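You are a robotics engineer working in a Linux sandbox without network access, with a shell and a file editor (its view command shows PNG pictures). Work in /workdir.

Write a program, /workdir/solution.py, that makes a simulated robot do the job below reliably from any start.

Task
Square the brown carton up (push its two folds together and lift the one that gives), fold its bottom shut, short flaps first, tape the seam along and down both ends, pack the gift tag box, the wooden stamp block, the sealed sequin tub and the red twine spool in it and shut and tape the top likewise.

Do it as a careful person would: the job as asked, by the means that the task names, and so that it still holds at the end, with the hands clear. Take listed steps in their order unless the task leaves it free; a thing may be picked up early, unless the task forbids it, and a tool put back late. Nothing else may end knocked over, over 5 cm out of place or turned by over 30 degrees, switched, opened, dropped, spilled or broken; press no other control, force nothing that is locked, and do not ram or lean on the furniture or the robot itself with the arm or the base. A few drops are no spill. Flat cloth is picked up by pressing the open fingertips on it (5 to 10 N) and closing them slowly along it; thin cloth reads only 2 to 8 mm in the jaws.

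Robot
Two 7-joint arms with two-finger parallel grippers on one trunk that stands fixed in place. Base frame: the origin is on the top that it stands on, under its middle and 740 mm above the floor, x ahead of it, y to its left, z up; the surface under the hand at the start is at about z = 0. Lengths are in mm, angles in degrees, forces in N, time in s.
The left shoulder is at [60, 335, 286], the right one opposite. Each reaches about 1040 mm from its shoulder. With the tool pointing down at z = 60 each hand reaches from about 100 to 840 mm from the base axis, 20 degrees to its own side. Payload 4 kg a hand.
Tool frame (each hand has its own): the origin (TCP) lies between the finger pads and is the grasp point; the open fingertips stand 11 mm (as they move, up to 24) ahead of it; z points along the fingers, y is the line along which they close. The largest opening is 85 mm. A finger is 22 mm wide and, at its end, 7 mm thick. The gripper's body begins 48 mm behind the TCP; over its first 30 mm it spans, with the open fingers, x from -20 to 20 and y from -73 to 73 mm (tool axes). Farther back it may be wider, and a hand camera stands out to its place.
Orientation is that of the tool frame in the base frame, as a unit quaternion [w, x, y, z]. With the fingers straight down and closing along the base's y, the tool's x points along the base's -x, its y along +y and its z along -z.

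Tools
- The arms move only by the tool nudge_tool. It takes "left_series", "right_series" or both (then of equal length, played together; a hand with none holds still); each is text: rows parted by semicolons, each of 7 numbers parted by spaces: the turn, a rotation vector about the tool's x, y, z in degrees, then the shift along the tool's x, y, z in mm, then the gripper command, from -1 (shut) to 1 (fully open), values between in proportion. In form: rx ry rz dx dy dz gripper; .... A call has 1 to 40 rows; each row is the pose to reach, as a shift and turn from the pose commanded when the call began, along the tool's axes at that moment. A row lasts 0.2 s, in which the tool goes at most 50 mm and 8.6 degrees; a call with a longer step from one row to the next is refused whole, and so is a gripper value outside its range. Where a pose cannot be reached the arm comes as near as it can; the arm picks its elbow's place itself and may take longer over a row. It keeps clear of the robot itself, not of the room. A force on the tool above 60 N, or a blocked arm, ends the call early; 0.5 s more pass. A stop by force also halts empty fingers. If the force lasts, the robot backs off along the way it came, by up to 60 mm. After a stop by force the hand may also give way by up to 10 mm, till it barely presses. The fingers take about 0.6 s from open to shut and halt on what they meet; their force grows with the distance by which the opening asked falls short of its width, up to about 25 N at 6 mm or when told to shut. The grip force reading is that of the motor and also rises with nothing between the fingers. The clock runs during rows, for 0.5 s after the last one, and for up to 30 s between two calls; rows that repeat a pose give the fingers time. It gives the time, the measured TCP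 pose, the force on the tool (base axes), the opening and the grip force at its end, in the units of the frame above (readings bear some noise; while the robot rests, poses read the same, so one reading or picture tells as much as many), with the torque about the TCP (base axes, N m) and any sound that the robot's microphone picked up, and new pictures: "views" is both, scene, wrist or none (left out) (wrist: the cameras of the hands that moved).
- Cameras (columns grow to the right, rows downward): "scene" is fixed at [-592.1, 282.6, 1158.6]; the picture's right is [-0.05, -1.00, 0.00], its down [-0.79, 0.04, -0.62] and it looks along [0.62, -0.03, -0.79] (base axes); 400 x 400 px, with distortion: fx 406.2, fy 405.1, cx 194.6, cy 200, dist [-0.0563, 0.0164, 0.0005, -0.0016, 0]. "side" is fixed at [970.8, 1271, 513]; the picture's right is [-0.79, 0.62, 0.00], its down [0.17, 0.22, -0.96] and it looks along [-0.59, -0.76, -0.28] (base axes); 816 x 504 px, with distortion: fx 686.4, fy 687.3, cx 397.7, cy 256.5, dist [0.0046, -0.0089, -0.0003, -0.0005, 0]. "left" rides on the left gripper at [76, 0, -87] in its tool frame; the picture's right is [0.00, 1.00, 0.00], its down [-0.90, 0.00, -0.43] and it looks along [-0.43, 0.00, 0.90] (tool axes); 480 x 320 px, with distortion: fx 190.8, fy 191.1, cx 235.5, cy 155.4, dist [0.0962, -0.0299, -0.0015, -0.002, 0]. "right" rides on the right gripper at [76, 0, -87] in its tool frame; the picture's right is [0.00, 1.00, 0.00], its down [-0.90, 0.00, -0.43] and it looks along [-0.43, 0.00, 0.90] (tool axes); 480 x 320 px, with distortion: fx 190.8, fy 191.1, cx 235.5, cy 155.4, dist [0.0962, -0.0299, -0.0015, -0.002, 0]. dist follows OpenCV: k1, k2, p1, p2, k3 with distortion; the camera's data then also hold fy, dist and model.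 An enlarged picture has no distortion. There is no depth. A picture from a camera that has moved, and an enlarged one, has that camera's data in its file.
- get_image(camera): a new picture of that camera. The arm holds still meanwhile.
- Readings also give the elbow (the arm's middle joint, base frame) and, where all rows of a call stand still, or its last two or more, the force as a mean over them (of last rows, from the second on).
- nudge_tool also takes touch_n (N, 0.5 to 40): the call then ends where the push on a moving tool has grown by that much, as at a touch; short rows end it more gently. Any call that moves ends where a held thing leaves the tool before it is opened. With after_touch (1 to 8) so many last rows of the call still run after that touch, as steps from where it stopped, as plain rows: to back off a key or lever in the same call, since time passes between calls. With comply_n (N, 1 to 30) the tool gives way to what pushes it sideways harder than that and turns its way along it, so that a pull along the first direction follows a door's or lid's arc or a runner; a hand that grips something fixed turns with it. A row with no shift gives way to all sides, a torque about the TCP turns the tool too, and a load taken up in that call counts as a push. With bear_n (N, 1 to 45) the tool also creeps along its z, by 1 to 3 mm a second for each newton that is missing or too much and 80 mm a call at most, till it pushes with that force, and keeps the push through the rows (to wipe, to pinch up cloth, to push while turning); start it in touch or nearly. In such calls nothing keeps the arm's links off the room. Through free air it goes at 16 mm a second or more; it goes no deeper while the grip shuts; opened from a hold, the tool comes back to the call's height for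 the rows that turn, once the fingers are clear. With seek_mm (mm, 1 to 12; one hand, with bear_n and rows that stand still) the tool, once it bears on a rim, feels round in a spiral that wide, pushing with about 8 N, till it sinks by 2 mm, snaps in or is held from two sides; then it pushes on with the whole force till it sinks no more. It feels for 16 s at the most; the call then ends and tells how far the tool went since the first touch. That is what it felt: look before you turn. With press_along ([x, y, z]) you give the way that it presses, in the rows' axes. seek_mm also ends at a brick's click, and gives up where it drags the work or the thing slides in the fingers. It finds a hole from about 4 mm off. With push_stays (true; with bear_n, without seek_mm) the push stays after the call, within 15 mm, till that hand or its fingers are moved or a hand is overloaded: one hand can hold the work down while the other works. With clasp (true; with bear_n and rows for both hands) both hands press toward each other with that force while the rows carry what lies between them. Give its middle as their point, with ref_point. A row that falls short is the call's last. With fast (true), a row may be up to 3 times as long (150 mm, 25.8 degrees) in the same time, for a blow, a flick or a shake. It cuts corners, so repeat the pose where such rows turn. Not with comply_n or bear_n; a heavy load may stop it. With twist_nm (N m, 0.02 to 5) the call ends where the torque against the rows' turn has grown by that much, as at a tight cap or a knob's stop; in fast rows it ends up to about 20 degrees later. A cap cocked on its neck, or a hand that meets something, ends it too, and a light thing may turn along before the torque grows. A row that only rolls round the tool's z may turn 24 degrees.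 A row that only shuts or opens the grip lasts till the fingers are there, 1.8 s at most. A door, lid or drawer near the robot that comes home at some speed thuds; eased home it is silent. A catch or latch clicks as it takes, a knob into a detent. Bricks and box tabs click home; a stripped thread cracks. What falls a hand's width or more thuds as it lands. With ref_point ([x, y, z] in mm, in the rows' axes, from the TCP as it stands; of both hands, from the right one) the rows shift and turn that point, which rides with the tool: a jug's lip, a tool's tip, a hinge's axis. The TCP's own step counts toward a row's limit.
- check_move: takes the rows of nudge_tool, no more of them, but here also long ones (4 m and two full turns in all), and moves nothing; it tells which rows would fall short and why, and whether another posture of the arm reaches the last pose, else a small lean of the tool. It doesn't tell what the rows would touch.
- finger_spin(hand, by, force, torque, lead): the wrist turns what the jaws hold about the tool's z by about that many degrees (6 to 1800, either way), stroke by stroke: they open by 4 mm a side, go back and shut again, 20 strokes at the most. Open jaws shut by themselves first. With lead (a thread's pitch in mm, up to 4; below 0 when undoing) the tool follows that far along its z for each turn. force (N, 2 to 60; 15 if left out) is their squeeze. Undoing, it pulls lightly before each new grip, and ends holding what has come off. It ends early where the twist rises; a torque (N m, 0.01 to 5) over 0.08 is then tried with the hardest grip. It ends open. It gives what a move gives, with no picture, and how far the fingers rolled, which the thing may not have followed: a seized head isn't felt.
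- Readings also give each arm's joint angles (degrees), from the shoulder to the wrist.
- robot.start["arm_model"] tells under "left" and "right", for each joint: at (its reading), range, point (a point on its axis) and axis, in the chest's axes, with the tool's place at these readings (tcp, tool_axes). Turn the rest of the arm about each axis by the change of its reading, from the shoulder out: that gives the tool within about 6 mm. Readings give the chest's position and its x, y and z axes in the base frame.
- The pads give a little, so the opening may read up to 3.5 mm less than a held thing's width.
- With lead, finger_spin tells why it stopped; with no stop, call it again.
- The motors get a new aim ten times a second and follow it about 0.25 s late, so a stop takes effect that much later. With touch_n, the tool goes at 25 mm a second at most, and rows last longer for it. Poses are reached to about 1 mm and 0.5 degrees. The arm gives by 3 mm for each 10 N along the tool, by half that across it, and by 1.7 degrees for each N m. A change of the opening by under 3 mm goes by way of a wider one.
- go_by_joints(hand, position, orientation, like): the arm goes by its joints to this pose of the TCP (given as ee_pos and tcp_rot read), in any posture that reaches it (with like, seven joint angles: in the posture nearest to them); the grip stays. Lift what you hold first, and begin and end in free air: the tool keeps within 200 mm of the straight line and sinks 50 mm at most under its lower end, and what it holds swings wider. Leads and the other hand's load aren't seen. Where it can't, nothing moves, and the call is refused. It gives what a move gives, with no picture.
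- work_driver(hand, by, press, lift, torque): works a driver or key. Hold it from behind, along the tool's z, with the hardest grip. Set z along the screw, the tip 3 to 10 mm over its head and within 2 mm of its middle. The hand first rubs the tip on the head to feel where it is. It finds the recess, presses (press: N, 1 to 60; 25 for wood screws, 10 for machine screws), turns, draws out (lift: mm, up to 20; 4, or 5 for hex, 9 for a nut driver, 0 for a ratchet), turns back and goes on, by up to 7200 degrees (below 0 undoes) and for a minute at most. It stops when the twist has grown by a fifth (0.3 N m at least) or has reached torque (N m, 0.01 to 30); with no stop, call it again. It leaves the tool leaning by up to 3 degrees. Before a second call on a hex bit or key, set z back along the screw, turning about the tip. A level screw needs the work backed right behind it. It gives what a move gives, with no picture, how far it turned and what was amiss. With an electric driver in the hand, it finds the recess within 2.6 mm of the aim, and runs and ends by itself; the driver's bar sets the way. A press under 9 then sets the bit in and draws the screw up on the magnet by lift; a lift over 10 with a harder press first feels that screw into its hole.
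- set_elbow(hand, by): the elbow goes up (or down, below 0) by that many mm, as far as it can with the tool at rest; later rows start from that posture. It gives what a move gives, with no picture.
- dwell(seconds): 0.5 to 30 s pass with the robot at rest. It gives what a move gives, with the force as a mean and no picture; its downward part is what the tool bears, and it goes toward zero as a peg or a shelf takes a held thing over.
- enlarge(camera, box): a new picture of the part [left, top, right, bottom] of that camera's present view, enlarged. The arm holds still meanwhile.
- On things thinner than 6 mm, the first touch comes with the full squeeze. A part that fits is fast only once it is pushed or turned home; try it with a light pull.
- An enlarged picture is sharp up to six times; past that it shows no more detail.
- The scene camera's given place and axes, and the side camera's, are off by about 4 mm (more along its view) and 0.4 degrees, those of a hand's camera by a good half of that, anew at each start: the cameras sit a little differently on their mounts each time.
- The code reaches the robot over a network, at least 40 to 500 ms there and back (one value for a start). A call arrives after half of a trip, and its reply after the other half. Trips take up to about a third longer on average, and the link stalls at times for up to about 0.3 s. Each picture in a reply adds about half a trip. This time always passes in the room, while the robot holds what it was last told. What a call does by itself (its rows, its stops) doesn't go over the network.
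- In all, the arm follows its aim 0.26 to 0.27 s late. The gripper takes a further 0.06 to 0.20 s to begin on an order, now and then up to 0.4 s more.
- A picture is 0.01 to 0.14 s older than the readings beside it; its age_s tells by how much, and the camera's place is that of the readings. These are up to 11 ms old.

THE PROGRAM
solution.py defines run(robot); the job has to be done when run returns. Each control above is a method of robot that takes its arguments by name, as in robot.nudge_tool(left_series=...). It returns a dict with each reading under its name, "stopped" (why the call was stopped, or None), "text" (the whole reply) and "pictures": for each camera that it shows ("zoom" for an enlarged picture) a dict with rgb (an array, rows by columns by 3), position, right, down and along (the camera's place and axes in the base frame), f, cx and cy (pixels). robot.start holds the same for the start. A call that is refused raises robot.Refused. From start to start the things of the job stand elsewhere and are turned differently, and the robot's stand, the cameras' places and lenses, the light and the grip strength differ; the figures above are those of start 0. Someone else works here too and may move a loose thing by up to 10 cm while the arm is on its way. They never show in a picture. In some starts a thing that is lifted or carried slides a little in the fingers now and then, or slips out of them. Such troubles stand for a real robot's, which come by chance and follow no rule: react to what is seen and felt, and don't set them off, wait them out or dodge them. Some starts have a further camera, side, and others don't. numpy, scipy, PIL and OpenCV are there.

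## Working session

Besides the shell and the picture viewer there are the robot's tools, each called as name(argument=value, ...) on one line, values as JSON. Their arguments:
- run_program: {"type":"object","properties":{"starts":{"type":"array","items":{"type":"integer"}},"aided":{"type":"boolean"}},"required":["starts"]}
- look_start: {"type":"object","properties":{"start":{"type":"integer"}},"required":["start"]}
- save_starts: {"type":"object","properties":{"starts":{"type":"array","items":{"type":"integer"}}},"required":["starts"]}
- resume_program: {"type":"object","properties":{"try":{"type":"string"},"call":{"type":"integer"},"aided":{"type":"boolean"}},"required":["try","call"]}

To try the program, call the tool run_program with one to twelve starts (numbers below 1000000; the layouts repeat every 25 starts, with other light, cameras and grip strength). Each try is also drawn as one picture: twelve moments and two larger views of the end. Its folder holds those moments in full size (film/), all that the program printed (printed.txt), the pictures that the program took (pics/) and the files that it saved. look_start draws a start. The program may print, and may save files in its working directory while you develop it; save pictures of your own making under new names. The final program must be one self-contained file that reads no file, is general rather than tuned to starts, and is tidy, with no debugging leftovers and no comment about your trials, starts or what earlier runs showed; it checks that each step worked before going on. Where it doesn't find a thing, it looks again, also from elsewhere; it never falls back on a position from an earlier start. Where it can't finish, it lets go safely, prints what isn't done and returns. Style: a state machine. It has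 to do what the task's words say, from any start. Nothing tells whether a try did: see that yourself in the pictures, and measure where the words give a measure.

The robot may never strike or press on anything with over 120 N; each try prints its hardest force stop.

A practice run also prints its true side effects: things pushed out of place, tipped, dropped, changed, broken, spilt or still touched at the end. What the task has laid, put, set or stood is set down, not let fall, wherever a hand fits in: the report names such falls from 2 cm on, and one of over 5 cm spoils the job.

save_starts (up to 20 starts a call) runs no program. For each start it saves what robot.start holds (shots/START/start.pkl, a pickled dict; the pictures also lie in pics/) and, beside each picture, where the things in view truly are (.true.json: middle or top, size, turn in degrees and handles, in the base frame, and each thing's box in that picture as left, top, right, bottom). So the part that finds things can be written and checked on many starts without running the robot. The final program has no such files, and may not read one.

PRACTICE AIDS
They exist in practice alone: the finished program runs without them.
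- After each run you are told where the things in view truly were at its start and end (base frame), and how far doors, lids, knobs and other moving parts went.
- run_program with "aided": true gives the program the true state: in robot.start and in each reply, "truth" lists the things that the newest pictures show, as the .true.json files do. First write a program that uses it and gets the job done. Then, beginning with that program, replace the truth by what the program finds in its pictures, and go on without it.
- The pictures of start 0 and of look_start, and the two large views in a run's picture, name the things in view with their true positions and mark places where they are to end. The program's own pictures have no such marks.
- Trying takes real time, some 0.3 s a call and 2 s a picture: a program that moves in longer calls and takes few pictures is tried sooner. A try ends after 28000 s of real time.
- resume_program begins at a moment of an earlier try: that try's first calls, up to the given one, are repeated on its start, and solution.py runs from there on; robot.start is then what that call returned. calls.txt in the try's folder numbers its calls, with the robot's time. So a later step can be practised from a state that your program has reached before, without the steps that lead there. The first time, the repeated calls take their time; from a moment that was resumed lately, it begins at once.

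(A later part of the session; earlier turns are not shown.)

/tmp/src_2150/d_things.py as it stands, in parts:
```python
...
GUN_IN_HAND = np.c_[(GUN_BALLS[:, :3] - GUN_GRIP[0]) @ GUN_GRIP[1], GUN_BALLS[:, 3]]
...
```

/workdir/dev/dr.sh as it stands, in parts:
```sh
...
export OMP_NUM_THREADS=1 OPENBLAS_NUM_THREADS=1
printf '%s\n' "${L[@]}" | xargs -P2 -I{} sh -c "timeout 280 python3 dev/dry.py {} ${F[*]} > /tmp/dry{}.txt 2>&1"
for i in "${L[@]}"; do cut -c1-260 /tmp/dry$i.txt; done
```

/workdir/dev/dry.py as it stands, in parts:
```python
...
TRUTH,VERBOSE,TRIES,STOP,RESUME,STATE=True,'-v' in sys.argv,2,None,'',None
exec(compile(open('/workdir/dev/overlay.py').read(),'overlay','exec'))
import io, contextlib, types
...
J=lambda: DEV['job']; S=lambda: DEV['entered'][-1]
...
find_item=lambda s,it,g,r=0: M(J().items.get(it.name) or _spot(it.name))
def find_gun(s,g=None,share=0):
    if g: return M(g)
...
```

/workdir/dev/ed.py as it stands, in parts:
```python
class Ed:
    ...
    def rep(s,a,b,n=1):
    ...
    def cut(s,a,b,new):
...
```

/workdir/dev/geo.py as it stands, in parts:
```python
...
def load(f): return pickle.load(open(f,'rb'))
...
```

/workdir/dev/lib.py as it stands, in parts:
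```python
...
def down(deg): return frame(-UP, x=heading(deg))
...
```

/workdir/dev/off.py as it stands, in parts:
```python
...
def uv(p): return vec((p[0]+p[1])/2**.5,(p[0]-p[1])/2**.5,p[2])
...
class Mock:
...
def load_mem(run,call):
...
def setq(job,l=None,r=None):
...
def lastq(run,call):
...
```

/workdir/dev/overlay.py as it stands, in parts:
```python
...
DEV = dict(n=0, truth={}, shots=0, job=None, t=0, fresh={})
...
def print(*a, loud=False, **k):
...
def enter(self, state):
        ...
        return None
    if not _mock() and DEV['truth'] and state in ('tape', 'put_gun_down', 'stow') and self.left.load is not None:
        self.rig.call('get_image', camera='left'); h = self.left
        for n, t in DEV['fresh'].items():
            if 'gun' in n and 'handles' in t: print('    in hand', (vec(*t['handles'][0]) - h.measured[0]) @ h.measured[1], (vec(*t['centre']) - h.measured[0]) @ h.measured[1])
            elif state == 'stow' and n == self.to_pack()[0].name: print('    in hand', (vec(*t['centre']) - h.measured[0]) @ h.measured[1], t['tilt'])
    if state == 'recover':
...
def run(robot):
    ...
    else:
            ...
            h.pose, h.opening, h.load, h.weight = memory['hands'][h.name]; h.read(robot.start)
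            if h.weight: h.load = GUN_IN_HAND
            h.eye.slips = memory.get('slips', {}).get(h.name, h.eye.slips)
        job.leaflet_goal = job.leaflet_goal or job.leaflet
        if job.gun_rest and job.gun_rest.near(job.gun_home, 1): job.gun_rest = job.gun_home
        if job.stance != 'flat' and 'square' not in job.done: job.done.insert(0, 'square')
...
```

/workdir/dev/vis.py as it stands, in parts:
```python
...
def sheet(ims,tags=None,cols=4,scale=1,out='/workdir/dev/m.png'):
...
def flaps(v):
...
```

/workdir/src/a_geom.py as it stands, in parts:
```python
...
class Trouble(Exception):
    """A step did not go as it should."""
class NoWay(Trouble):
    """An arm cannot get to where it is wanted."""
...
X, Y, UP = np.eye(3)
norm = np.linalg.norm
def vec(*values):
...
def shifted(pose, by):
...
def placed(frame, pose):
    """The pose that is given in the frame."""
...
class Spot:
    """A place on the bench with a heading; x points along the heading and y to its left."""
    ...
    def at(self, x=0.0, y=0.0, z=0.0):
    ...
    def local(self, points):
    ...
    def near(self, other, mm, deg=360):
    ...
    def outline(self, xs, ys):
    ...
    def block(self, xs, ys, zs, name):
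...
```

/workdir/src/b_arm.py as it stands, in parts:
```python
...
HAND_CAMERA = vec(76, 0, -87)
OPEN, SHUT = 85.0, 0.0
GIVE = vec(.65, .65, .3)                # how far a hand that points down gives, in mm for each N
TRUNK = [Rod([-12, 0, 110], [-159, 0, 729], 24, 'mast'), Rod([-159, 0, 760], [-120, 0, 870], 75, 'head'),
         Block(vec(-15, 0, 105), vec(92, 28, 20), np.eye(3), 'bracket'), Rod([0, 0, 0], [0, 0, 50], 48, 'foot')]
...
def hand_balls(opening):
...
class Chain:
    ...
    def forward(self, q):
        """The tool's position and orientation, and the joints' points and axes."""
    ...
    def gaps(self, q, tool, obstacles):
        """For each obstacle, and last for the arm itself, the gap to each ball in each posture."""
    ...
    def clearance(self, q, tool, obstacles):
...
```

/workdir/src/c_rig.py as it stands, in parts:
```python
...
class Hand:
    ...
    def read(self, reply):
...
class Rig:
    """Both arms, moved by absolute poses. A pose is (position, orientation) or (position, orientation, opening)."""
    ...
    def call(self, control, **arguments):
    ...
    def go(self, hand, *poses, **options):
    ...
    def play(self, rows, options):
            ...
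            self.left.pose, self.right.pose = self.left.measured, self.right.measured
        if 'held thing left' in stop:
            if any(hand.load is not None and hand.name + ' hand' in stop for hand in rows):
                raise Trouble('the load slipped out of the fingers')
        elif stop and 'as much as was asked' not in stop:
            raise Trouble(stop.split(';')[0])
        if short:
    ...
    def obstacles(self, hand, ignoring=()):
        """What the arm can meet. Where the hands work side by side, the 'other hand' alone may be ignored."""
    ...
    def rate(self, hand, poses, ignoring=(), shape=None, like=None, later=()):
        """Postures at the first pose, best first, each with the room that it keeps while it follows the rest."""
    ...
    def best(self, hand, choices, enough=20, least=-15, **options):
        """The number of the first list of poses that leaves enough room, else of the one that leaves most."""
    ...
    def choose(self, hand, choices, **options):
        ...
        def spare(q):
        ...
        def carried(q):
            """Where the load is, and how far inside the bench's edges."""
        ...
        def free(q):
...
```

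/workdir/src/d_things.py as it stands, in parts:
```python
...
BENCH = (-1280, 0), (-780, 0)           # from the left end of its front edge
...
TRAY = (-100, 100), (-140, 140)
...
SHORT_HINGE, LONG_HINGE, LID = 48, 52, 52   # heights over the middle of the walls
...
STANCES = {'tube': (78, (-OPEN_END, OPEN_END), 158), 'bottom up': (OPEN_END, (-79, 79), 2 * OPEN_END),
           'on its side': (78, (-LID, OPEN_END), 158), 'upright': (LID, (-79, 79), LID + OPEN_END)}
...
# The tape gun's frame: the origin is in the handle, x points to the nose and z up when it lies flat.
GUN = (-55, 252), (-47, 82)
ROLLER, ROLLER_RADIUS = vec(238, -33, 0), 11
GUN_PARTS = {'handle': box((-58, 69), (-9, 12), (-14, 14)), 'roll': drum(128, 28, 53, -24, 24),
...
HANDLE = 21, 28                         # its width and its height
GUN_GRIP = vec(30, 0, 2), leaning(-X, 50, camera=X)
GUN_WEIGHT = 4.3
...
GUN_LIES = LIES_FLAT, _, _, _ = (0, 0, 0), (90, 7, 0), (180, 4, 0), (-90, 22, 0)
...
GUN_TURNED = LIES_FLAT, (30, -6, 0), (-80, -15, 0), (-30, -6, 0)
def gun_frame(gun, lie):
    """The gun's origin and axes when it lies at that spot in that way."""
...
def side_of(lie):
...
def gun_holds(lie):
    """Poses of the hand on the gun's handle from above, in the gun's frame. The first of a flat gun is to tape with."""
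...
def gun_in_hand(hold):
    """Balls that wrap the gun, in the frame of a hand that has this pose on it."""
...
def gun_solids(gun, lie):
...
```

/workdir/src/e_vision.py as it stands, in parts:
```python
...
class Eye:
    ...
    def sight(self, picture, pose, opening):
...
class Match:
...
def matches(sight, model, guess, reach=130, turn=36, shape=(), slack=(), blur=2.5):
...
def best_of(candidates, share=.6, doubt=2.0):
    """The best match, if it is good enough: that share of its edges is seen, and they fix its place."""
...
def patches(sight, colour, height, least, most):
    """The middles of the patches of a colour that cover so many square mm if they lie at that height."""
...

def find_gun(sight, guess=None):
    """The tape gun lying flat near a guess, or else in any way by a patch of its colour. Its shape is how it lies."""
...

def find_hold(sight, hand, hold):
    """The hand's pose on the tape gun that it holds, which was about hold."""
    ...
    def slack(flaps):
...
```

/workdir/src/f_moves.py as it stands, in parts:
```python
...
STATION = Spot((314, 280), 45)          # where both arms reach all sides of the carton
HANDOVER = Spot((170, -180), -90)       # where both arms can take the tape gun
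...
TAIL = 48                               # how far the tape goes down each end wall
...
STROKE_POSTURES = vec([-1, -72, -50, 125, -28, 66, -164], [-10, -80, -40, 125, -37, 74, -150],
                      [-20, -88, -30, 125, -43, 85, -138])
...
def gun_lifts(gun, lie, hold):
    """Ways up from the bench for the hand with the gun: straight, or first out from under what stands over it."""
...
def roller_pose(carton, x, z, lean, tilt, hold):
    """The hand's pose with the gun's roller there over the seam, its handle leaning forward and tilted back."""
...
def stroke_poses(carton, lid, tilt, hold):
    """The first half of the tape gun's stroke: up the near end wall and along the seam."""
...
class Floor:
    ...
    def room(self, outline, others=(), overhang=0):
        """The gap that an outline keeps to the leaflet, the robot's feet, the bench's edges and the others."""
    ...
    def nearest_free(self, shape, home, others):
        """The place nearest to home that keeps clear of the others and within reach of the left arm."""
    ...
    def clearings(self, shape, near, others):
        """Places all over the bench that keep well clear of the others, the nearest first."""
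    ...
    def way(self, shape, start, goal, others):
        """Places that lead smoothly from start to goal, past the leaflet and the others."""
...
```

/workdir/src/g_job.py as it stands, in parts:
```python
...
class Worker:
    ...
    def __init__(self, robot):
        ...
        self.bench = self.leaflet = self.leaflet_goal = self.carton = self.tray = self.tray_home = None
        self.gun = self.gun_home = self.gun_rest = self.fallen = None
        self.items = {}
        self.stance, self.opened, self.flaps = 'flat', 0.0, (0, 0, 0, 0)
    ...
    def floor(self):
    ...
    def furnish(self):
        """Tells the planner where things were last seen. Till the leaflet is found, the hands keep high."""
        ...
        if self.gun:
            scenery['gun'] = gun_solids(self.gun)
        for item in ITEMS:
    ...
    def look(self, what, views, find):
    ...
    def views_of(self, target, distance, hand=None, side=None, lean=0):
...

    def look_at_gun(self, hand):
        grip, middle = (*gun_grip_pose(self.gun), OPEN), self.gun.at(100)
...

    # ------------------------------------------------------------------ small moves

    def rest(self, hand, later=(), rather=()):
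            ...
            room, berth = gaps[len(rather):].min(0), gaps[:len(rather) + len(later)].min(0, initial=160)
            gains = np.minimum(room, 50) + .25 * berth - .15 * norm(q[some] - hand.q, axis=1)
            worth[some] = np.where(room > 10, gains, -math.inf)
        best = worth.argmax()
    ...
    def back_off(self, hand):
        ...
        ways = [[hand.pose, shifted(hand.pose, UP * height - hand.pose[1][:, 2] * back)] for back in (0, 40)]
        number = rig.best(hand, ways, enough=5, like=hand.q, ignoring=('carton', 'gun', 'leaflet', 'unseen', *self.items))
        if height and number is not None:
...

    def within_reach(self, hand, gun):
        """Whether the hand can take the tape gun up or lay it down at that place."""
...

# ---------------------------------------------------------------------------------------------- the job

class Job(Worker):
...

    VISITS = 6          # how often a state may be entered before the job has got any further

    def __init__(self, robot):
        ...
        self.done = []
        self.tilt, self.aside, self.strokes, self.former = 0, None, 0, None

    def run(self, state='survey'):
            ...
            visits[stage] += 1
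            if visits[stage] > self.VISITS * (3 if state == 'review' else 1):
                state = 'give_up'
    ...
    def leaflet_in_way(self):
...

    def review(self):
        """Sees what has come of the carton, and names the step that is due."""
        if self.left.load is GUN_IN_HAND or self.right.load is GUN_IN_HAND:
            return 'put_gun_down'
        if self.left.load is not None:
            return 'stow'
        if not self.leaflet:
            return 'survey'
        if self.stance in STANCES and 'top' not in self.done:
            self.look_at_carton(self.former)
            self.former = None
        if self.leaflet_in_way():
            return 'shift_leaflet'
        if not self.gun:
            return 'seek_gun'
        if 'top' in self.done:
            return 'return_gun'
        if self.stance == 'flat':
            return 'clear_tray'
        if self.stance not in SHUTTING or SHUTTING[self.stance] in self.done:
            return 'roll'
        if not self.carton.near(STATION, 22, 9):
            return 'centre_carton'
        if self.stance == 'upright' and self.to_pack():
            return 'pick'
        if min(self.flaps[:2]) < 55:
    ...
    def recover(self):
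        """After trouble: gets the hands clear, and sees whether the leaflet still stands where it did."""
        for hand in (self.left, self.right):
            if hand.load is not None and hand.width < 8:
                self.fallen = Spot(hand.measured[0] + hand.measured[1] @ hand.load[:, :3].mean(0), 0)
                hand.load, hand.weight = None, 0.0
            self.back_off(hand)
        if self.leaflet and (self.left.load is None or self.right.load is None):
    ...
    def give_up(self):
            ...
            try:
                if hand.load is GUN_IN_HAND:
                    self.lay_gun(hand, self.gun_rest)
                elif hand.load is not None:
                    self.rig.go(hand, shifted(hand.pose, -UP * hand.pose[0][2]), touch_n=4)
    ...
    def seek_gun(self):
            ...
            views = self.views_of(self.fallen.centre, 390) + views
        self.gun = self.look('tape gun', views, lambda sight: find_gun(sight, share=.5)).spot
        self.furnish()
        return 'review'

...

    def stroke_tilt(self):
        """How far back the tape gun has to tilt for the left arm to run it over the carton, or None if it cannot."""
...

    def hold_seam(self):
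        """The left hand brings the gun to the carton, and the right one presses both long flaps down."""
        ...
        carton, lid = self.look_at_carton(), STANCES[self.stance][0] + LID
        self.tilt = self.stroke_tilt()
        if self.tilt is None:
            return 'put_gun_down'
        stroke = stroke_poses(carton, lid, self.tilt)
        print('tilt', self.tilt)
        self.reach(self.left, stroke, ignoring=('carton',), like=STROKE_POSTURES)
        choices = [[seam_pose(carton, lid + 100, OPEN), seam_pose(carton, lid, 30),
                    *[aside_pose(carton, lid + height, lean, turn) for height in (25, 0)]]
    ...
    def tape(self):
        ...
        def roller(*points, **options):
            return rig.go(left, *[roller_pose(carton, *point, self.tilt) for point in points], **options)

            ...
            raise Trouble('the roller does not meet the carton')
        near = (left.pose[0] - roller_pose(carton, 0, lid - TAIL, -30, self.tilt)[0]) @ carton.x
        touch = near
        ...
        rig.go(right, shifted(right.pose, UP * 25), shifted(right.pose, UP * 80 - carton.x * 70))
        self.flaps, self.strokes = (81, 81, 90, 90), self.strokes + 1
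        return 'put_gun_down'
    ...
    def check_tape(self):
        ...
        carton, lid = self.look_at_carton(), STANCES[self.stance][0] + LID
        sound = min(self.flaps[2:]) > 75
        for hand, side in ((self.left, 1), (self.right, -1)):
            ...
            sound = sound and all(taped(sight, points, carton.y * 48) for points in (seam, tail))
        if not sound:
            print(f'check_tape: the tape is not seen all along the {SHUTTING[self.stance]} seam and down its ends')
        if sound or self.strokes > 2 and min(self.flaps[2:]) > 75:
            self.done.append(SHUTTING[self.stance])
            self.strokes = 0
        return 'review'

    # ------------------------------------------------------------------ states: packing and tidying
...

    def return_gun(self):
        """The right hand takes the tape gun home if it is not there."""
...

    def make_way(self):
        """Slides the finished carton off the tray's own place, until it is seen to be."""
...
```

```bash
cd /workdir && cat > dev/e4.py <<'EOF'
exec(open('/workdir/dev/ed.py').read())
with Ed('src/c_rig.py') as e:
    e.rep("""        if 'held thing left' in stop:
            if any(hand.load is not None and hand.name + ' hand' in stop for hand in rows):
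                raise Trouble('the load slipped out of the fingers')
        elif stop and 'as much as was asked' not in stop:
""", """        for hand in (self.left, self.right):
            if hand.load is not None and (hand.width < EMPTY or 'held thing left' in stop and hand.name + ' hand' in stop):
                raise Trouble('the load slipped out of the fingers')
        if stop and 'as much as was asked' not in stop and 'held thing left' not in stop:
""")
with Ed('src/b_arm.py') as e:
    e.rep("OPEN, SHUT = 85.0, 0.0\n", "OPEN, SHUT = 85.0, 0.0\nEMPTY = 8                               # fingers that shut further than this have lost their load\n")
with Ed('src/e_vision.py') as e:
    e.cut("def find_gun(", "def find_hold(", '''def find_gun(sight, guess, handled):
    """The tape gun near a guess, or else by a patch of its colour. Once handled it may lie in any way: that is its shape."""
    def flat(guess, *more):
        return matches(sight, functools.partial(gun_model, 0), guess, *more)

    found = guess and best_of(flat(guess), .7)
    points = [] if found else patches(sight, 'teal', 45, 1200, 7000)
    candidates = [match for point in points for match in flat(Spot(point, 0), 150, 180)]
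    found = found or best_of(candidates, .7 if handled else .5)
    if handled and not found:
        others = [match for point, (side, lie) in itertools.product(points, enumerate(GUN_LIES)) for match in
                  matches(sight, functools.partial(gun_model, side), Spot(point, 0), 50 if side else 150, 180, lie, (8, 8, 8))]
        for match in others:
            match.worth *= .85
        found = best_of(candidates + others, .5, 5)
    return found


''')
with Ed('src/g_job.py') as e:
    e.rep("""        self.gun = self.gun_home = self.gun_rest = self.fallen = None
""", """        self.gun = self.gun_home = self.gun_rest = self.hold = self.fallen = None
        self.lie, self.handled = LIES_FLAT, False
""")
    e.rep("gun_solids(self.gun)", "gun_solids(self.gun, self.lie)")
    e.cut("    def look_at_gun(self, hand):", "    # ------------------------------------------------------------------ small moves", '''    def look_for_gun(self, views):
        """Sees where the tape gun is and how it lies."""
        guess, self.gun = self.gun, None
        found = self.look('tape gun', views, lambda sight: find_gun(sight, guess, self.handled))
        self.gun, self.lie = found.spot, tuple(found.shape) or LIES_FLAT
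        self.furnish()

    def look_at_gun(self, hand):
        grip, middle = (*placed(gun_frame(self.gun, LIES_FLAT), GUN_GRIP), OPEN), self.gun.at(100)
        views = [(hand, middle, [shifted(grip, UP * height - self.gun.x * back) for back in (30, 70, 110)])
                 for height in (190, 270)]
        self.look_for_gun(views + self.views_of(middle, 400))

''')
    e.cut("    def within_reach(self, hand, gun):", "# ---------------------------------------------------------------------------------------------- the job", '''    # ------------------------------------------------------------------ handling the tape gun

    def work_area(self):
        return [STATION.outline((-170, 170), (-130, 150)), self.tray.outline(*TRAY)]

    def gun_way(self, hand, hold, spot, lie, least):
        """The hand's way up from the gun that lies so at that spot, or None if no way leaves that much room."""
        if norm(spot.centre - hand.chain.base) > 680:
            return None
        ways, bench = gun_lifts(spot, lie, hold), self.bench.block(*BENCH, (-200, -12), 'bench')
        ignoring = ('handle', 'other arm') if spot is self.gun else ('handle', 'gun', 'other arm')
        number = self.rig.best(hand, ways, least, least, ignoring=ignoring, shape=hand_balls(52), later=[bench])
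        return None if number is None else ways[number]

    def within_reach(self, hand, spot):
        return bool(self.gun_way(hand, GUN_GRIP, spot, LIES_FLAT, -10))

    def gun_place(self, hand, hold):
        """Where the hand is to lay the gun: where it belongs, or else in the clear, near where both arms reach."""
        side, goal = side_of(self.lie), self.gun_rest or self.gun_home
        if not side and self.gun_way(hand, hold, goal, LIES_FLAT, -10):
            return goal
        spots = self.floor.clearings(GUN_ROLLING if side else GUN, HANDOVER, self.work_area())
        return next((spot for spot in itertools.islice(spots, 48)
                     if self.gun_way(hand, hold, spot, GUN_TURNED[side], 10)), None)

    def gun_hold(self, hand):
        """A hold with which the hand can take the gun up and lay it down again, or None."""
        return next((hold for least, hold in itertools.product((10, -10), gun_holds(self.lie))
                     if self.gun_way(hand, hold, self.gun, self.lie, least) and self.gun_place(hand, hold)), None)

    def lift_gun(self, hand, hold):
        rig, lifts = self.rig, gun_lifts(self.gun, self.lie, hold)
        grip = lifts[0][0]
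        self.reach(hand, [(grip[0] + UP * 110, grip[1], 52), grip, shifted(grip, UP * 160)], ignoring=('handle', 'gun'))
        if not self.handled and self.gun.near(self.gun_home, 40, 15):
            self.gun_home = self.gun
        self.handled = True
        rig.go(hand, shifted(grip, UP * 50))
        if rig.go(hand, grip, touch_n=8) and hand.pose[0][2] > grip[0][2] + 6:
            raise Trouble('the fingers land on the tape gun')
        rig.grip(hand, SHUT)
        if abs(hand.width - HANDLE[side_of(self.lie) % 2]) > 5:
            raise Trouble('the handle is not in the fingers')
        hand.load, hand.weight, self.hold = gun_in_hand(hold), GUN_WEIGHT, hold
        self.gun = self.fallen = None
        self.furnish()
        rig.go(hand, *rig.choose(hand, lifts, enough=15, least=-30, like=hand.q)[1:], mm=15)

    def gun_has_slid(self, hand):
        """Sees how the gun sits in the fingers, and notes it if that has changed."""
        hold = find_hold(self.rig.sight(hand), hand.measured, self.hold)
        if not hold or norm((ROLLER - hold[0]) @ hold[1] - (ROLLER - self.hold[0]) @ self.hold[1]) < 11:
            return False
        hand.load, self.hold = gun_in_hand(hold), hold
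        return True

    def lay_gun(self, hand):
        """Lays the gun down. One that did not lie flat is set down tipped, so that it rolls on to its next side."""
        rig, side, spot = self.rig, side_of(self.lie), self.gun_place(hand, self.hold)
        if not spot:
            raise NoWay('there is no room for the tape gun')
        ways = [way[::-1] for way in gun_lifts(spot, GUN_TURNED[side], self.hold)]
        later = [self.bench.block(*BENCH, (-200, -25), 'bench')] * bool(side)
        *down, grip = rig.choose(hand, ways, enough=15, least=-30, ignoring=('other arm',), later=later)
        self.reach(hand, [*down, grip][:3 + bool(side)], later=later)
        rig.go(hand, *down[1:], mm=20)
        rig.go(hand, shifted(grip, UP * -12), touch_n=5)
        hand.load, hand.weight, self.hold = None, 0.0, None
        self.gun, self.lie = spot, LIES_FLAT
        rig.grip(hand, 52)
        away = shifted(hand.pose, hand.pose[1][:, 2] * -80 * bool(side))
        rig.go(hand, away, shifted(away, UP * 110), mm=20 if side else 45)
        self.furnish()


''')
    e.rep("VISITS = 6 ", "VISITS = 8 ")
    e.rep("(3 if state == 'review' else 1)", "(4 if state == 'review' else 1)")
    e.rep("self.tilt, self.aside, self.strokes, self.former = 0, None, 0, None", "self.tilt, self.aside, self.former = 0, None, None\n        self.strokes, self.unchecked = 0, False")
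    e.cut("    def review(self):", "        if self.stance == 'flat':\n            return 'clear_tray'", '''    def review(self):
        """Sees what has come of the carton, and names the step that is due."""
        if self.hold:
            return 'put_gun_down'
        if self.left.load is not None:
            return 'stow'
        if not self.leaflet:
            return 'survey'
        if self.stance in STANCES and 'top' not in self.done:
            self.look_at_carton(self.former)
            self.former = None
        if self.leaflet_in_way():
            return 'shift_leaflet'
        if not self.gun:
            return 'seek_gun'
        step = self.due()
        astray = step != 'take_gun' and not self.gun.near(self.gun_rest or self.gun_home, 30, 15)
        return 'bring_gun' if astray or side_of(self.lie) else step

    def due(self):
        if 'top' in self.done:
            return 'make_way'
        if self.unchecked:
            return 'check_tape'
''')
    e.rep("""            if hand.load is not None and hand.width < 8:
                self.fallen = Spot(hand.measured[0] + hand.measured[1] @ hand.load[:, :3].mean(0), 0)
                hand.load, hand.weight = None, 0.0
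""", """            if hand.load is not None and hand.width < EMPTY:
                self.fallen = Spot(hand.measured[0] + hand.measured[1] @ hand.load[:, :3].mean(0), 0)
                hand.load, hand.weight, self.hold = None, 0.0, None
""")
    e.rep("""                if hand.load is GUN_IN_HAND:
                    self.lay_gun(hand, self.gun_rest)
""", """                if hand.weight:
                    self.lay_gun(hand)
""")
    e.rep("""        self.gun = self.look('tape gun', views, lambda sight: find_gun(sight, share=.5)).spot
        self.furnish()
""", """        self.look_for_gun(views)
        self.gun_home = self.gun_home or self.gun
""")
    e.cut("    def stroke_tilt(self):", "    def hold_seam(self):", '''    def stroke_tilt(self, hold):
        """How far back the tape gun has to tilt for the left arm to run it over the carton, or None if it cannot."""
        strokes = [stroke_poses(self.carton, STANCES[self.stance][0] + LID, tilt, hold) for tilt in range(9)]
        return self.rig.best(self.left, strokes, enough=9, least=0, ignoring=('carton', 'other arm'), like=STROKE_POSTURES,
                             shape=np.r_[hand_balls(HANDLE[0]), gun_in_hand(hold)])

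    def take_gun(self):
        """The left hand takes the tape gun up, once it lies within its reach."""
        if self.stroke_tilt(GUN_GRIP) is None:
            return 'centre_carton'
        if not self.within_reach(self.left, self.gun):
            if not self.within_reach(self.left, self.gun_rest or self.gun_home):
                self.gun_rest = self.floor.nearest_free(GUN, HANDOVER, self.work_area())
            return 'bring_gun'
        self.look_at_gun(self.left)
        if side_of(self.lie):
            return 'bring_gun'
        self.lift_gun(self.left, GUN_GRIP)
        return 'hold_seam'

    def bring_gun(self):
        """Takes the tape gun up to lay it where it belongs, within the other hand's reach, or the right way up."""
        goal = self.gun_rest or self.gun_home
        hands = sorted((self.left, self.right), key=lambda hand: not self.within_reach(hand, goal))
        hand = next((hand for hand in hands if self.gun_hold(hand)), None)
        self.look_at_gun(hand or hands[0])
        hold = hand and self.gun_hold(hand)
        if not hold:
            raise NoWay('no hand can take the tape gun up')
        self.lift_gun(hand, hold)
        return 'put_gun_down'

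''')
    e.rep("self.tilt = self.stroke_tilt()\n", "self.tilt = self.stroke_tilt(self.hold)\n")
    e.rep("""        stroke = stroke_poses(carton, lid, self.tilt)
        print('tilt', self.tilt)
        self.reach(self.left, stroke, ignoring=('carton',), like=STROKE_POSTURES)
""", """        stroke = stroke_poses(carton, lid, self.tilt, self.hold)
        print('tilt', self.tilt)
        self.reach(self.left, stroke, ignoring=('carton',), like=STROKE_POSTURES)
        if self.gun_has_slid(self.left):
            return 'hold_seam'
""")
    e.rep("roller_pose(carton, *point, self.tilt) for", "roller_pose(carton, *point, self.tilt, self.hold) for")
    e.rep("roller_pose(carton, 0, lid - TAIL, -30, self.tilt)[0]", "roller_pose(carton, 0, lid - TAIL, -30, self.tilt, self.hold)[0]")
    e.cut("        self.flaps, self.strokes = (81, 81, 90, 90), self.strokes + 1", "        sound = min(self.flaps[2:]) > 75", '''        self.flaps, self.strokes, self.unchecked = (81, 81, 90, 90), self.strokes + 1, True
        self.reach(left, [roller_pose(carton, -150, lid + 70, -15, self.tilt, self.hold)], like=STROKE_POSTURES)
        return 'put_gun_down'

    def put_gun_down(self):
        hand = self.left if self.left.weight else self.right
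        self.lay_gun(hand)
        self.look_at_gun(hand)
        return 'review'

    def check_tape(self):
        """Looks at each end of the carton: the tape has to lie along the seam and down the end wall."""
        carton, lid = self.carton, STANCES[self.stance][0] + LID
''')
    e.rep("""        if not sound:
            print(f'check_tape""", """        self.unchecked = False
        if not sound:
            print(f'check_tape""")
    e.rep("""            self.strokes = 0
        return 'review'
""", """            self.strokes, self.gun_rest = 0, None if 'top' in self.done else self.gun_rest
        return 'review'
""")
    e.cut("    def return_gun(self):", "    def make_way(self):", "")
    e.rep("ignoring=('carton', 'gun', 'leaflet', 'unseen', *self.items)", "ignoring=('carton', 'handle', 'gun', 'leaflet', 'unseen', *self.items)")
with Ed('src/d_things.py') as e:
    e.rep("GUN = (-55, 252), (-47, 82)\n", "GUN, GUN_ROLLING = ((-55, 252), (-47, 82)), ((-70, 260), (-95, 95))\n")
with Ed('dev/overlay.py') as e:
    e.rep("if h.weight: h.load = GUN_IN_HAND", "if h.weight: job.hold = job.hold or GUN_GRIP; h.load = gun_in_hand(job.hold)")
    e.rep("if job.gun_rest and job.gun_rest.near(job.gun_home, 1): job.gun_rest = job.gun_home", "job.gun_home = job.gun_home or job.gun\n        if job.gun_rest and job.gun_rest.near(job.gun_home, 1): job.gun_rest = None; job.handled = True")
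    e.rep("state in ('tape', 'put_gun_down', 'stow') and self.left.load is not None:\n        self.rig.call('get_image', camera='left'); h = self.left", "state in ('tape', 'put_gun_down', 'stow') and (self.left.load is not None or self.right.weight):\n        h = self.right if self.right.weight else self.left; self.rig.call('get_image', camera=h.name)")
    e.rep("(vec(*t['centre']) - h.measured[0]) @ h.measured[1])\n            elif", "(vec(*t['centre']) - h.measured[0]) @ h.measured[1], 'planned', -self.hold[0] @ self.hold[1], (vec(91, 17, 1) - self.hold[0]) @ self.hold[1])\n            elif")
with Ed('dev/dry.py') as e:
    e.rep("def find_gun(s,g=None,share=0):", "find_hold=lambda *a: None\ndef find_gun(s,g=None,handled=0):")
EOF
python3 dev/e4.py && grep -n "gun_rest\|gun_home" src/g_job.py && time dev/dr.sh 0 6 13 23
```

```text
10:        self.gun = self.gun_home = self.gun_rest = self.hold = self.fallen = None
373:        side, goal = side_of(self.lie), self.gun_rest or self.gun_home
389:        if not self.handled and self.gun.near(self.gun_home, 40, 15):
390:            self.gun_home = self.gun
485:        astray = step != 'take_gun' and not self.gun.near(self.gun_rest or self.gun_home, 30, 15)
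592:        self.gun_home = self.gun_home or self.gun
782:            if not self.within_reach(self.left, self.gun_rest or self.gun_home):
783:                self.gun_rest = self.floor.nearest_free(GUN, HANDOVER, self.work_area())
793:        goal = self.gun_rest or self.gun_home
898:            self.strokes, self.gun_rest = 0, None if 'top' in self.done else self.gun_rest
0 cpu 102 ['square_up: no free way for the right arm', 'square_up: no free way for the right arm', '== over at call 46, t 131 recover MB 146 cpu 92']

6 cpu 27 ['bring_gun: the load slipped out of the fingers', 'bring_gun: the load slipped out of the fingers', '== over at call 144, t 354 recover MB 172 cpu 26']

13 cpu 123 ['take_gun: the load slipped out of the fingers', 'take_gun: the load slipped out of the fingers', '== over at call 154, t 374 recover MB 172 cpu 116']

23 cpu 33 ['bring_gun: the load slipped out of the fingers', 'bring_gun: the load slipped out of the fingers', '== over at call 144, t 362 recover MB 172 cpu 29']

real	2m32.807s
user	4m21.092s
sys	0m2.162s
```

```bash
cd /workdir && sed -i 's/^find_hold=lambda \*a: None/find_hold=lambda *a: None; EMPTY=-1/' dev/dry.py && diff /tmp/src_2150/c_rig.py src/c_rig.py; (OMP_NUM_THREADS=1 timeout 250 python3 dev/dry.py 0 -v > /tmp/d0.txt 2>&1 &) ; OMP_NUM_THREADS=1 timeout 250 python3 dev/dry.py 6 | cut -c1-250; sleep 5; tail -22 /tmp/d0.txt | cut -c1-200
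```

```text
36c36
<         self.scenery = {}
---
>         self.scenery, self.bench = {}, None
110,111c110,111
<         if 'held thing left' in stop:
<             if any(hand.load is not None and hand.name + ' hand' in stop for hand in rows):
---
>         for hand in (self.left, self.right):
>             if hand.load is not None and (hand.width < EMPTY or 'held thing left' in stop and hand.name + ' hand' in stop):
113c113
<         elif stop and 'as much as was asked' not in stop:
---
>         if stop and 'as much as was asked' not in stop and 'held thing left' not in stop:
190,191c190,194
<         """Takes the hand round all obstacles to the first pose, in a posture that suits the poses after it."""
<         chain, obstacles, goals = hand.chain, self.obstacles(hand), []
---
>         """Takes the hand round all obstacles to the first pose, in a posture that suits the poses after it.
> 
>         A load is carried by a short way, low, and over the bench rather than over the floor.
>         """
>         chain, obstacles, goals, loaded = hand.chain, self.obstacles(hand), [], hand.load is not None
200,201d202
<         for (most, attempts), goal in itertools.product(((22, 400), (14, 1000), (10, 4000)), goals[:4]):
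<             margins = np.minimum(most + extra, chain.gaps(np.array([hand.q, goal]), shape, obstacles).min((1, 2)) - 1)
203,204c204,205
<             def spare(q):
<                 return (chain.gaps(q, shape, obstacles).min(2).T - margins).min(1)
---
>         def spare(q):
>             return (chain.gaps(q, shape, obstacles).min(2).T - margins).min(1)
206,207c207,228
<             path = joint_path(hand.q, goal, lambda q: (spare(q) > 0) & (chain.forward(q)[0][:, 2] < 680),
<                               chain.limits * .97, attempts, self.rng)
---
>         def carried(q):
>             """Where the load is, and how far inside the bench's edges."""
>             position, orientation, _, _ = chain.forward(q)
>             middle = position + orientation @ hand.load[:, :3].mean(0)
>             return middle, -self.bench.local(middle)[:, :2].max(1)
> 
>         def free(q):
>             good = (spare(q) > 0) & (chain.forward(q)[0][:, 2] < 680) & (chain.slack(q) > 1)
>             return good & (carried(q)[1] > inland) if loaded else good
> 
>         def cost(paths):
>             middle, inside = (part.reshape(*paths.shape[:2], -1) for part in carried(paths.reshape(-1, 7)))
>             toll = np.maximum(middle[:, 1:, 2], 130) / 200 + np.maximum(170 - inside[:, 1:, 0], 0) / 60
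>             joints = norm(np.diff(paths, axis=1), axis=2) ** 2 / 10 + np.maximum(8 - chain.slack(paths[:, 1:]), 0)
>             return (joints + toll * norm(np.diff(middle, axis=1), axis=2)).sum(1)
> 
>         stages = [(16, 700, 60), (12, 2000, 30)] * loaded + [(22, 400, -1e3), (14, 1000, -1e3), (10, 4000, -1e3)]
>         for (most, attempts, inland), goal in itertools.product(stages, goals[:4]):
>             ends = np.array([hand.q, goal])
>             margins = np.minimum(most + extra, chain.gaps(ends, shape, obstacles).min((1, 2)) - 1)
>             inland = min(inland, *carried(ends)[1] - 5) if loaded else inland
>             path = joint_path(hand.q, goal, free, chain.limits * .97, attempts, self.rng)
208a230
>                 path = eased(path, free, cost, self.rng) if loaded else path
6 cpu 223 ['tilt 0', 'tilt 0', '== over at call 481, t 1116 finish MB 179 cpu 212']
   put_gun_down right room 21 t 31 calls 12 
   pick left room -10 t 12 calls 3 -10 leaflet ball 27 step 2/4 [  0  72 -89  78  87  92  93]
   hold_seam left room 50 t 38 calls 14 
== square_up at call 36, t 106 cpu 26
square_up: no free way for the right arm
== recover at call 36, t 106 cpu 46
#37 t109 n r [255.2 215.5 367. ] F [0. 0. 0.] w85 [ -77  -24 -117   79   -6   79  -82]  
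#38 t111 g r [255.2 215.5 367. ] F [0. 0. 0.] w85 [-70 -39 -87  79 -28  86 -63]  
#39 t115 n r [106.5 239.7 350.8] F [0. 0. 0.] w85 [ -45  -44  -33  122  -50   85 -110]  
#40 t117 g r [105.8 240.2 350.4] F [0. 0. 0.] w85 [ -34  -39  -33  122  -46   76 -119]  
== review at call 40, t 117 cpu 65
== clear_tray at call 40, t 117 cpu 65
#41 t119 n l [747.7 -43.2 301.1] F [0. 0. 0.] w85 [115 -39 113  75  35  88 101]  
== place_flat at call 41, t 119 cpu 66
#42 t121 n l [513.4  31.7 333.2] F [0. 0. 0.] w85 [112 -15  98  98  17  85  89]  
#43 t123 g l [513.4  31.7 333.2] F [0. 0. 0.] w85 [127  -7 124  98   8  82 101]  
#44 t124 n l [343.1  36.  301.1] F [0. 0. 0.] w85 [132  23 132 117 -17  79 105]  
== square_up at call 44, t 124 cpu 66
#45 t129 n l [555.   23.8 152.8] F [0. 0. 0.] w42 [ 47  50  93 119 -52  74  22]  
#46 t131 g l [555.   24.  152.9] F [0. 0. 0.] w42 [ 46  39  82 119 -45  63  13]  
square_up: no free way for the right arm
== recover at call 46, t 131 cpu 85
== over at call 46, t 131 recover MB 146 cpu 85
0 cpu 93 []
```

```bash
cd /workdir && head -60 /tmp/d0.txt | tail -28 | cut -c1-160; cat > dev/t.py <<'EOF'
import sys; sys.argv=['x']
exec(open('/workdir/dev/dry.py').read())
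_t=Rig.travel
def tr(self,h,poses,**k):
    try: _t(self,h,poses,**k)
    except NoWay:
        r=self.rate(h,poses,**k); print('NOWAY',h.name,h.q,h.chain.slack(h.q),[(np.round(q),round(x),h.chain.slack(q)) for q,x in r[:3]],loud=True)
        obs=self.obstacles(h); 
        for q in (h.q,r[0][0]):
            G=h.chain.gaps(q,h.shape(),obs)[:,0]; print(sorted((round(g.min()),([o.name for o in obs]+['own'])[k],int(g.argmin())) for k,g in enumerate(G))[:4],loud=True)
        sys.exit()
Rig.travel=tr
DEV.update(i=0,n=0,truth={},entered=[],troubles=0); run(Mock(0))
EOF
OMP_NUM_THREADS=1 python3 dev/t.py 2>&1 | tail -5
```

```text
#26 t77 g l [243.4  36.2 320.6] F [0. 0. 0.] w85 [ 99 -10  44 111   2  82  80]  
#27 t80 n l [198.  -27.9 301.1] F [0. 0. 0.] w85 [123 -24  32 122  13  78 130]  
#28 t86 n l [ 639.5 -120.3  363.2] F [0. 0. 0.] w85 [ 63 -54  70  99  19  75 102]  
#29 t88 g l [ 639.7 -120.2  363.3] F [0. 0. 0.] w85 [ 59 -45  79  99   8  72 114]  
#30 t95 n r [197.3  -7.1 129.4] F [0. 0. 0.] w85 [ -91  -35 -163   94  -12   53  -15]  
#31 t97 g r [197.7  -6.6 129. ] F [0. 0. 0.] w85 [ -83  -37 -151   94  -21   55   -7]  
#32 t98 n r [197.9  -7.2  19.3] F [0. 0. 0.] w85 [ -87  -47 -156   99  -27   40   -2]  
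#33 t100 n r [197.9  -7.2  19.3] F [0. 0. 0.] w85 [ -87  -47 -156   99  -27   40   -2]  
#34 t103 n r [359.9  24.2  19.3] F [0. 0. 0.] w85 [-100  -59 -154   69  -26   58   -6]  
#35 t105 n r [359.9  24.2 129.3] F [0. 0. 0.] w85 [-100  -51 -152   64  -23   70   -8]  
== place_flat at call 35, t 105 cpu 8
#36 t106 n r [380.7  24.1 301.1] F [0. 0. 0.] w85 [-106  -49 -152   33  -21  100  -14]  
== square_up at call 36, t 106 cpu 26
square_up: no free way for the right arm
== recover at call 36, t 106 cpu 46
#37 t109 n r [255.2 215.5 367. ] F [0. 0. 0.] w85 [ -77  -24 -117   79   -6   79  -82]  
#38 t111 g r [255.2 215.5 367. ] F [0. 0. 0.] w85 [-70 -39 -87  79 -28  86 -63]  
#39 t115 n r [106.5 239.7 350.8] F [0. 0. 0.] w85 [ -45  -44  -33  122  -50   85 -110]  
#40 t117 g r [105.8 240.2 350.4] F [0. 0. 0.] w85 [ -34  -39  -33  122  -46   76 -119]  
== review at call 40, t 117 cpu 65
== clear_tray at call 40, t 117 cpu 65
#41 t119 n l [747.7 -43.2 301.1] F [0. 0. 0.] w85 [115 -39 113  75  35  88 101]  
== place_flat at call 41, t 119 cpu 66
#42 t121 n l [513.4  31.7 333.2] F [0. 0. 0.] w85 [112 -15  98  98  17  85  89]  
#43 t123 g l [513.4  31.7 333.2] F [0. 0. 0.] w85 [127  -7 124  98   8  82 101]  
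#44 t124 n l [343.1  36.  301.1] F [0. 0. 0.] w85 [132  23 132 117 -17  79 105]  
== square_up at call 44, t 124 cpu 66
#45 t129 n l [555.   23.8 152.8] F [0. 0. 0.] w42 [ 47  50  93 119 -52  74  22]  
== place_flat at call 24, t 67 cpu 7
== place_flat at call 35, t 105 cpu 10
NOWAY right [-100.   -51.1 -151.7   63.8  -23.1   70.2   -8.2] 23.260475297297802 [(array([ -31.,  -46., -149.,   47.,  -22.,   59.,   24.]), 50, np.float64(25.905528671765154))]
[(110, 'mast', 9), (110, 'other arm', 35), (113, 'pedestal', 34), (118, 'bench', 32)]
[(55, 'wall', 9), (101, 'mast', 12), (111, 'head', 12), (220, 'leaflet', 2)]
```

```bash
cd /workdir && cat > dev/t.py <<'EOF'
import sys; sys.argv=['x']
exec(open('/workdir/dev/dry.py').read())
_jp=joint_path
def joint_path(first,last,free,limits,attempts,rng):
    r=_jp(first,last,free,limits,attempts,rng)
    if r is None:
        Q=np.linspace(first,last,15); print('FAIL',attempts,first,last,free(Q).astype(int),loud=True)
        h=J().right; obs=J().rig.obstacles(h)
        for q in Q[::2]:
            G=h.chain.gaps(q,h.shape(),obs)[:,0]; print(h.chain.forward(q)[0][0].round(),h.chain.slack(q),sorted((round(g.min()),([o.name for o in obs]+['own'])[k],int(g.argmin())) for k,g in enumerate(G))[:2],loud=True)
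        print(h.chain.limits.tolist(),loud=True)
        if attempts>1000: sys.exit()
    return r
DEV.update(i=0,n=0,truth={},entered=[],troubles=0); run(Mock(0))
EOF
OMP_NUM_THREADS=1 python3 dev/t.py 2>&1 | tail -12
```

```text
[-511.  187.  325.] 25.905528671765154 [(55, 'wall', 9), (101, 'mast', 12)]
[[-175.0, 175.0], [-126.0, 126.0], [-175.0, 175.0], [2.0, 145.0], [-175.0, 175.0], [-117.0, 117.0], [-175.0, 175.0]]
FAIL 4000 [-100.   -51.1 -151.7   63.8  -23.1   70.2   -8.2] [ -30.7  -45.8 -149.1   46.5  -22.4   59.1   24.4] [1 1 0 0 0 0 0 0 0 0 0 0 1 1 1]
[272. 237. 129.] 23.260475297297802 [(110, 'mast', 9), (110, 'other arm', 35)]
[179. 292. 151.] 23.638340065078864 [(5, 'pedestal', 34), (8, 'other arm', 35)]
[ 74. 329. 175.] 24.0162048328599 [(-57, 'other arm', 24), (-55, 'pedestal', 22)]
[-41. 347. 201.] 24.39406960064096 [(-37, 'other arm', 31), (-31, 'mast', 9)]
[-162.  343.  229.] 24.771934368421995 [(-45, 'mast', 12), (76, 'other arm', 31)]
[-284.  315.  259.] 25.149799136203058 [(-23, 'mast', 12), (75, 'head', 12)]
[-402.  263.  291.] 25.52766390398409 [(39, 'mast', 12), (83, 'head', 12)]
[-511.  187.  325.] 25.905528671765154 [(55, 'wall', 9), (101, 'mast', 12)]
[[-175.0, 175.0], [-126.0, 126.0], [-175.0, 175.0], [2.0, 145.0], [-175.0, 175.0], [-117.0, 117.0], [-175.0, 175.0]]
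```

```bash
cd /workdir && cat > dev/e4.py <<'EOF'
exec(open('/workdir/dev/ed.py').read())
with Ed('src/g_job.py') as e:
    e.rep("""            gains = np.minimum(room, 50) + .25 * berth - .15 * norm(q[some] - hand.q, axis=1)
""", """            ways = np.linspace(hand.q, q[some], 6)[1:-1]
            barred = np.min([chain.clearance(way, shape, obstacles) for way in ways], 0, initial=0)
            gains = np.minimum(room, 50) + barred + .25 * berth - .15 * norm(q[some] - hand.q, axis=1)
""")
with Ed('src/c_rig.py') as e:
    e.rep("""            good = (spare(q) > 0) & (chain.forward(q)[0][:, 2] < 680) & (chain.slack(q) > 1)
            return good & (carried(q)[1] > inland) if loaded else good
""", """            good = (spare(q) > 0) & (chain.forward(q)[0][:, 2] < 680) & (chain.slack(q) > slack)
            return good & (carried(q)[1] > inland) if loaded else good
""")
    e.rep("""            inland = min(inland,""", """            slack = min(1, *chain.slack(ends) - 1)
            inland = min(inland,""")
EOF
python3 dev/e4.py; cat > /tmp/o.py <<'EOF'
exec(open('/workdir/dev/off.py').read())
job,m=load_mem('071_start117',130); job.gun_home=job.gun; job.gun_rest=None; setq(job,*lastq('071_start117',130))
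print(uv(job.gun.centre),job.gun.yaw,job.gun.centre, job.bench.local(job.gun.centre))
rng=np.random.default_rng(1)
spots=list(job.floor.clearings(GUN,HANDOVER,job.work_area())); print(len(spots), len(list(job.floor.clearings(GUN_ROLLING,HANDOVER,job.work_area()))))
for k in range(12):
    side=k%4; job.gun=spots[rng.integers(len(spots))]; job.lie=GUN_LIES[side]; job.furnish(); t=time.time(); out=[]
    for h in (job.left,job.right):
        hold=job.gun_hold(h)
        if hold:
            n=[i for i,x in enumerate(gun_holds(job.lie)) if np.allclose(x[1],hold[1])][0]; p=job.gun_place(h,hold); out.append((h.name,n,uv(p.centre)[:2].round().tolist(),round(p.yaw)))
        else: out.append(None)
        out.append('%.0fs'%(time.time()-t))
    print(side,uv(job.gun.centre)[:2],round(job.gun.yaw),out,flush=True)
EOF
(OMP_NUM_THREADS=1 timeout 280 python3 dev/dry.py 0 > /tmp/d0.txt 2>&1 &); OMP_NUM_THREADS=1 timeout 500 python3 /tmp/o.py; cut -c1-200 /tmp/d0.txt
```

```text
[-168.9 -131.6    0. ] -45.16989406763451 [-212.4  -26.4    0. ] [-1029.2  -130.4     0. ]
33 9
0 [-179.7 -122. ] 315 [('left', 0, [-169.0, -132.0], -45), '0s', ('right', 0, [-169.0, -132.0], -45), '0s']
1 [-259.8  -42.1] 345 [('left', 2, [-260.0, -122.0], 315), '3s', None, '10s']
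2 [-340.3  437.8] 45 [None, '0s', None, '1s']
3 [-259.7 -122.1] 45 [('left', 3, [-260.0, 118.0], 135), '2s', ('right', 4, [-180.0, 118.0], 135), '5s']
0 [-99.9 118.1] 195 [('left', 1, [-169.0, -132.0], -45), '1s', ('right', 0, [-169.0, -132.0], -45), '1s']
1 [-179.9  118. ] 135 [None, '7s', None, '11s']
2 [-339.7 -122.2] 315 [('left', 0, [-180.0, -122.0], 285), '2s', None, '11s']
3 [-259.7 -122.1] 45 [('left', 3, [-260.0, 118.0], 135), '2s', ('right', 4, [-180.0, 118.0], 135), '5s']
0 [-179.8   38. ] 135 [('left', 1, [-169.0, -132.0], -45), '0s', ('right', 6, [-169.0, -132.0], -45), '1s']
1 [-179.7 -122. ] 285 [('left', 0, [-260.0, -122.0], 315), '2s', None, '16s']
2 [-179.7 -122. ] 45 [None, '16s', None, '24s']
3 [-179.8   38. ] 105 [('left', 3, [-260.0, 118.0], 135), '2s', None, '4s']
0 cpu 66 ['tilt 0', 'tilt 0', '== over at call 355, t 836 finish MB 178 cpu 63']
```

```bash
cd /workdir && cat > /tmp/o2.py <<'EOF'
exec(open('/workdir/dev/vis.py').read())
ims=[]
for run,call in (('071_start117',130),('071_start122',0),('070_start123',0),('071_start113',0)):
    if not call: call=int(sorted(glob.glob('/workdir/runs/%s/mem*_fold_long.pkl'%run))[0].split('mem')[1][:3])
    job,m=load_mem(run,call)
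    im=np.full((420,660,3),255,np.uint8); f=job.floor
    def P(o): l=job.bench.local(np.c_[o,np.zeros(len(o))]); return np.int32(np.c_[(l[:,0]+1300)/2,(l[:,1]+800)/2])
    def D(o,c,w=1): cv2.polylines(im,[P(o)],True,c,w)
    D(job.bench.outline(*BENCH),(0,0,0)); D(f.leaflet,(0,0,255),2)
    for p in f.posts: D(p,(0,0,0),2)
    for o in job.work_area(): D(o,(200,120,0),2)
    for s in f.clearings(GUN_ROLLING,HANDOVER,job.work_area()): D(s.outline(*GUN),(0,200,0))
    D(job.gun.outline(*GUN),(255,0,0),2); D(HANDOVER.outline(*GUN),(255,0,255),1); ims.append(im)
sheet(ims,cols=2)
EOF
python3 /tmp/o2.py
```

```text
(no output)
```

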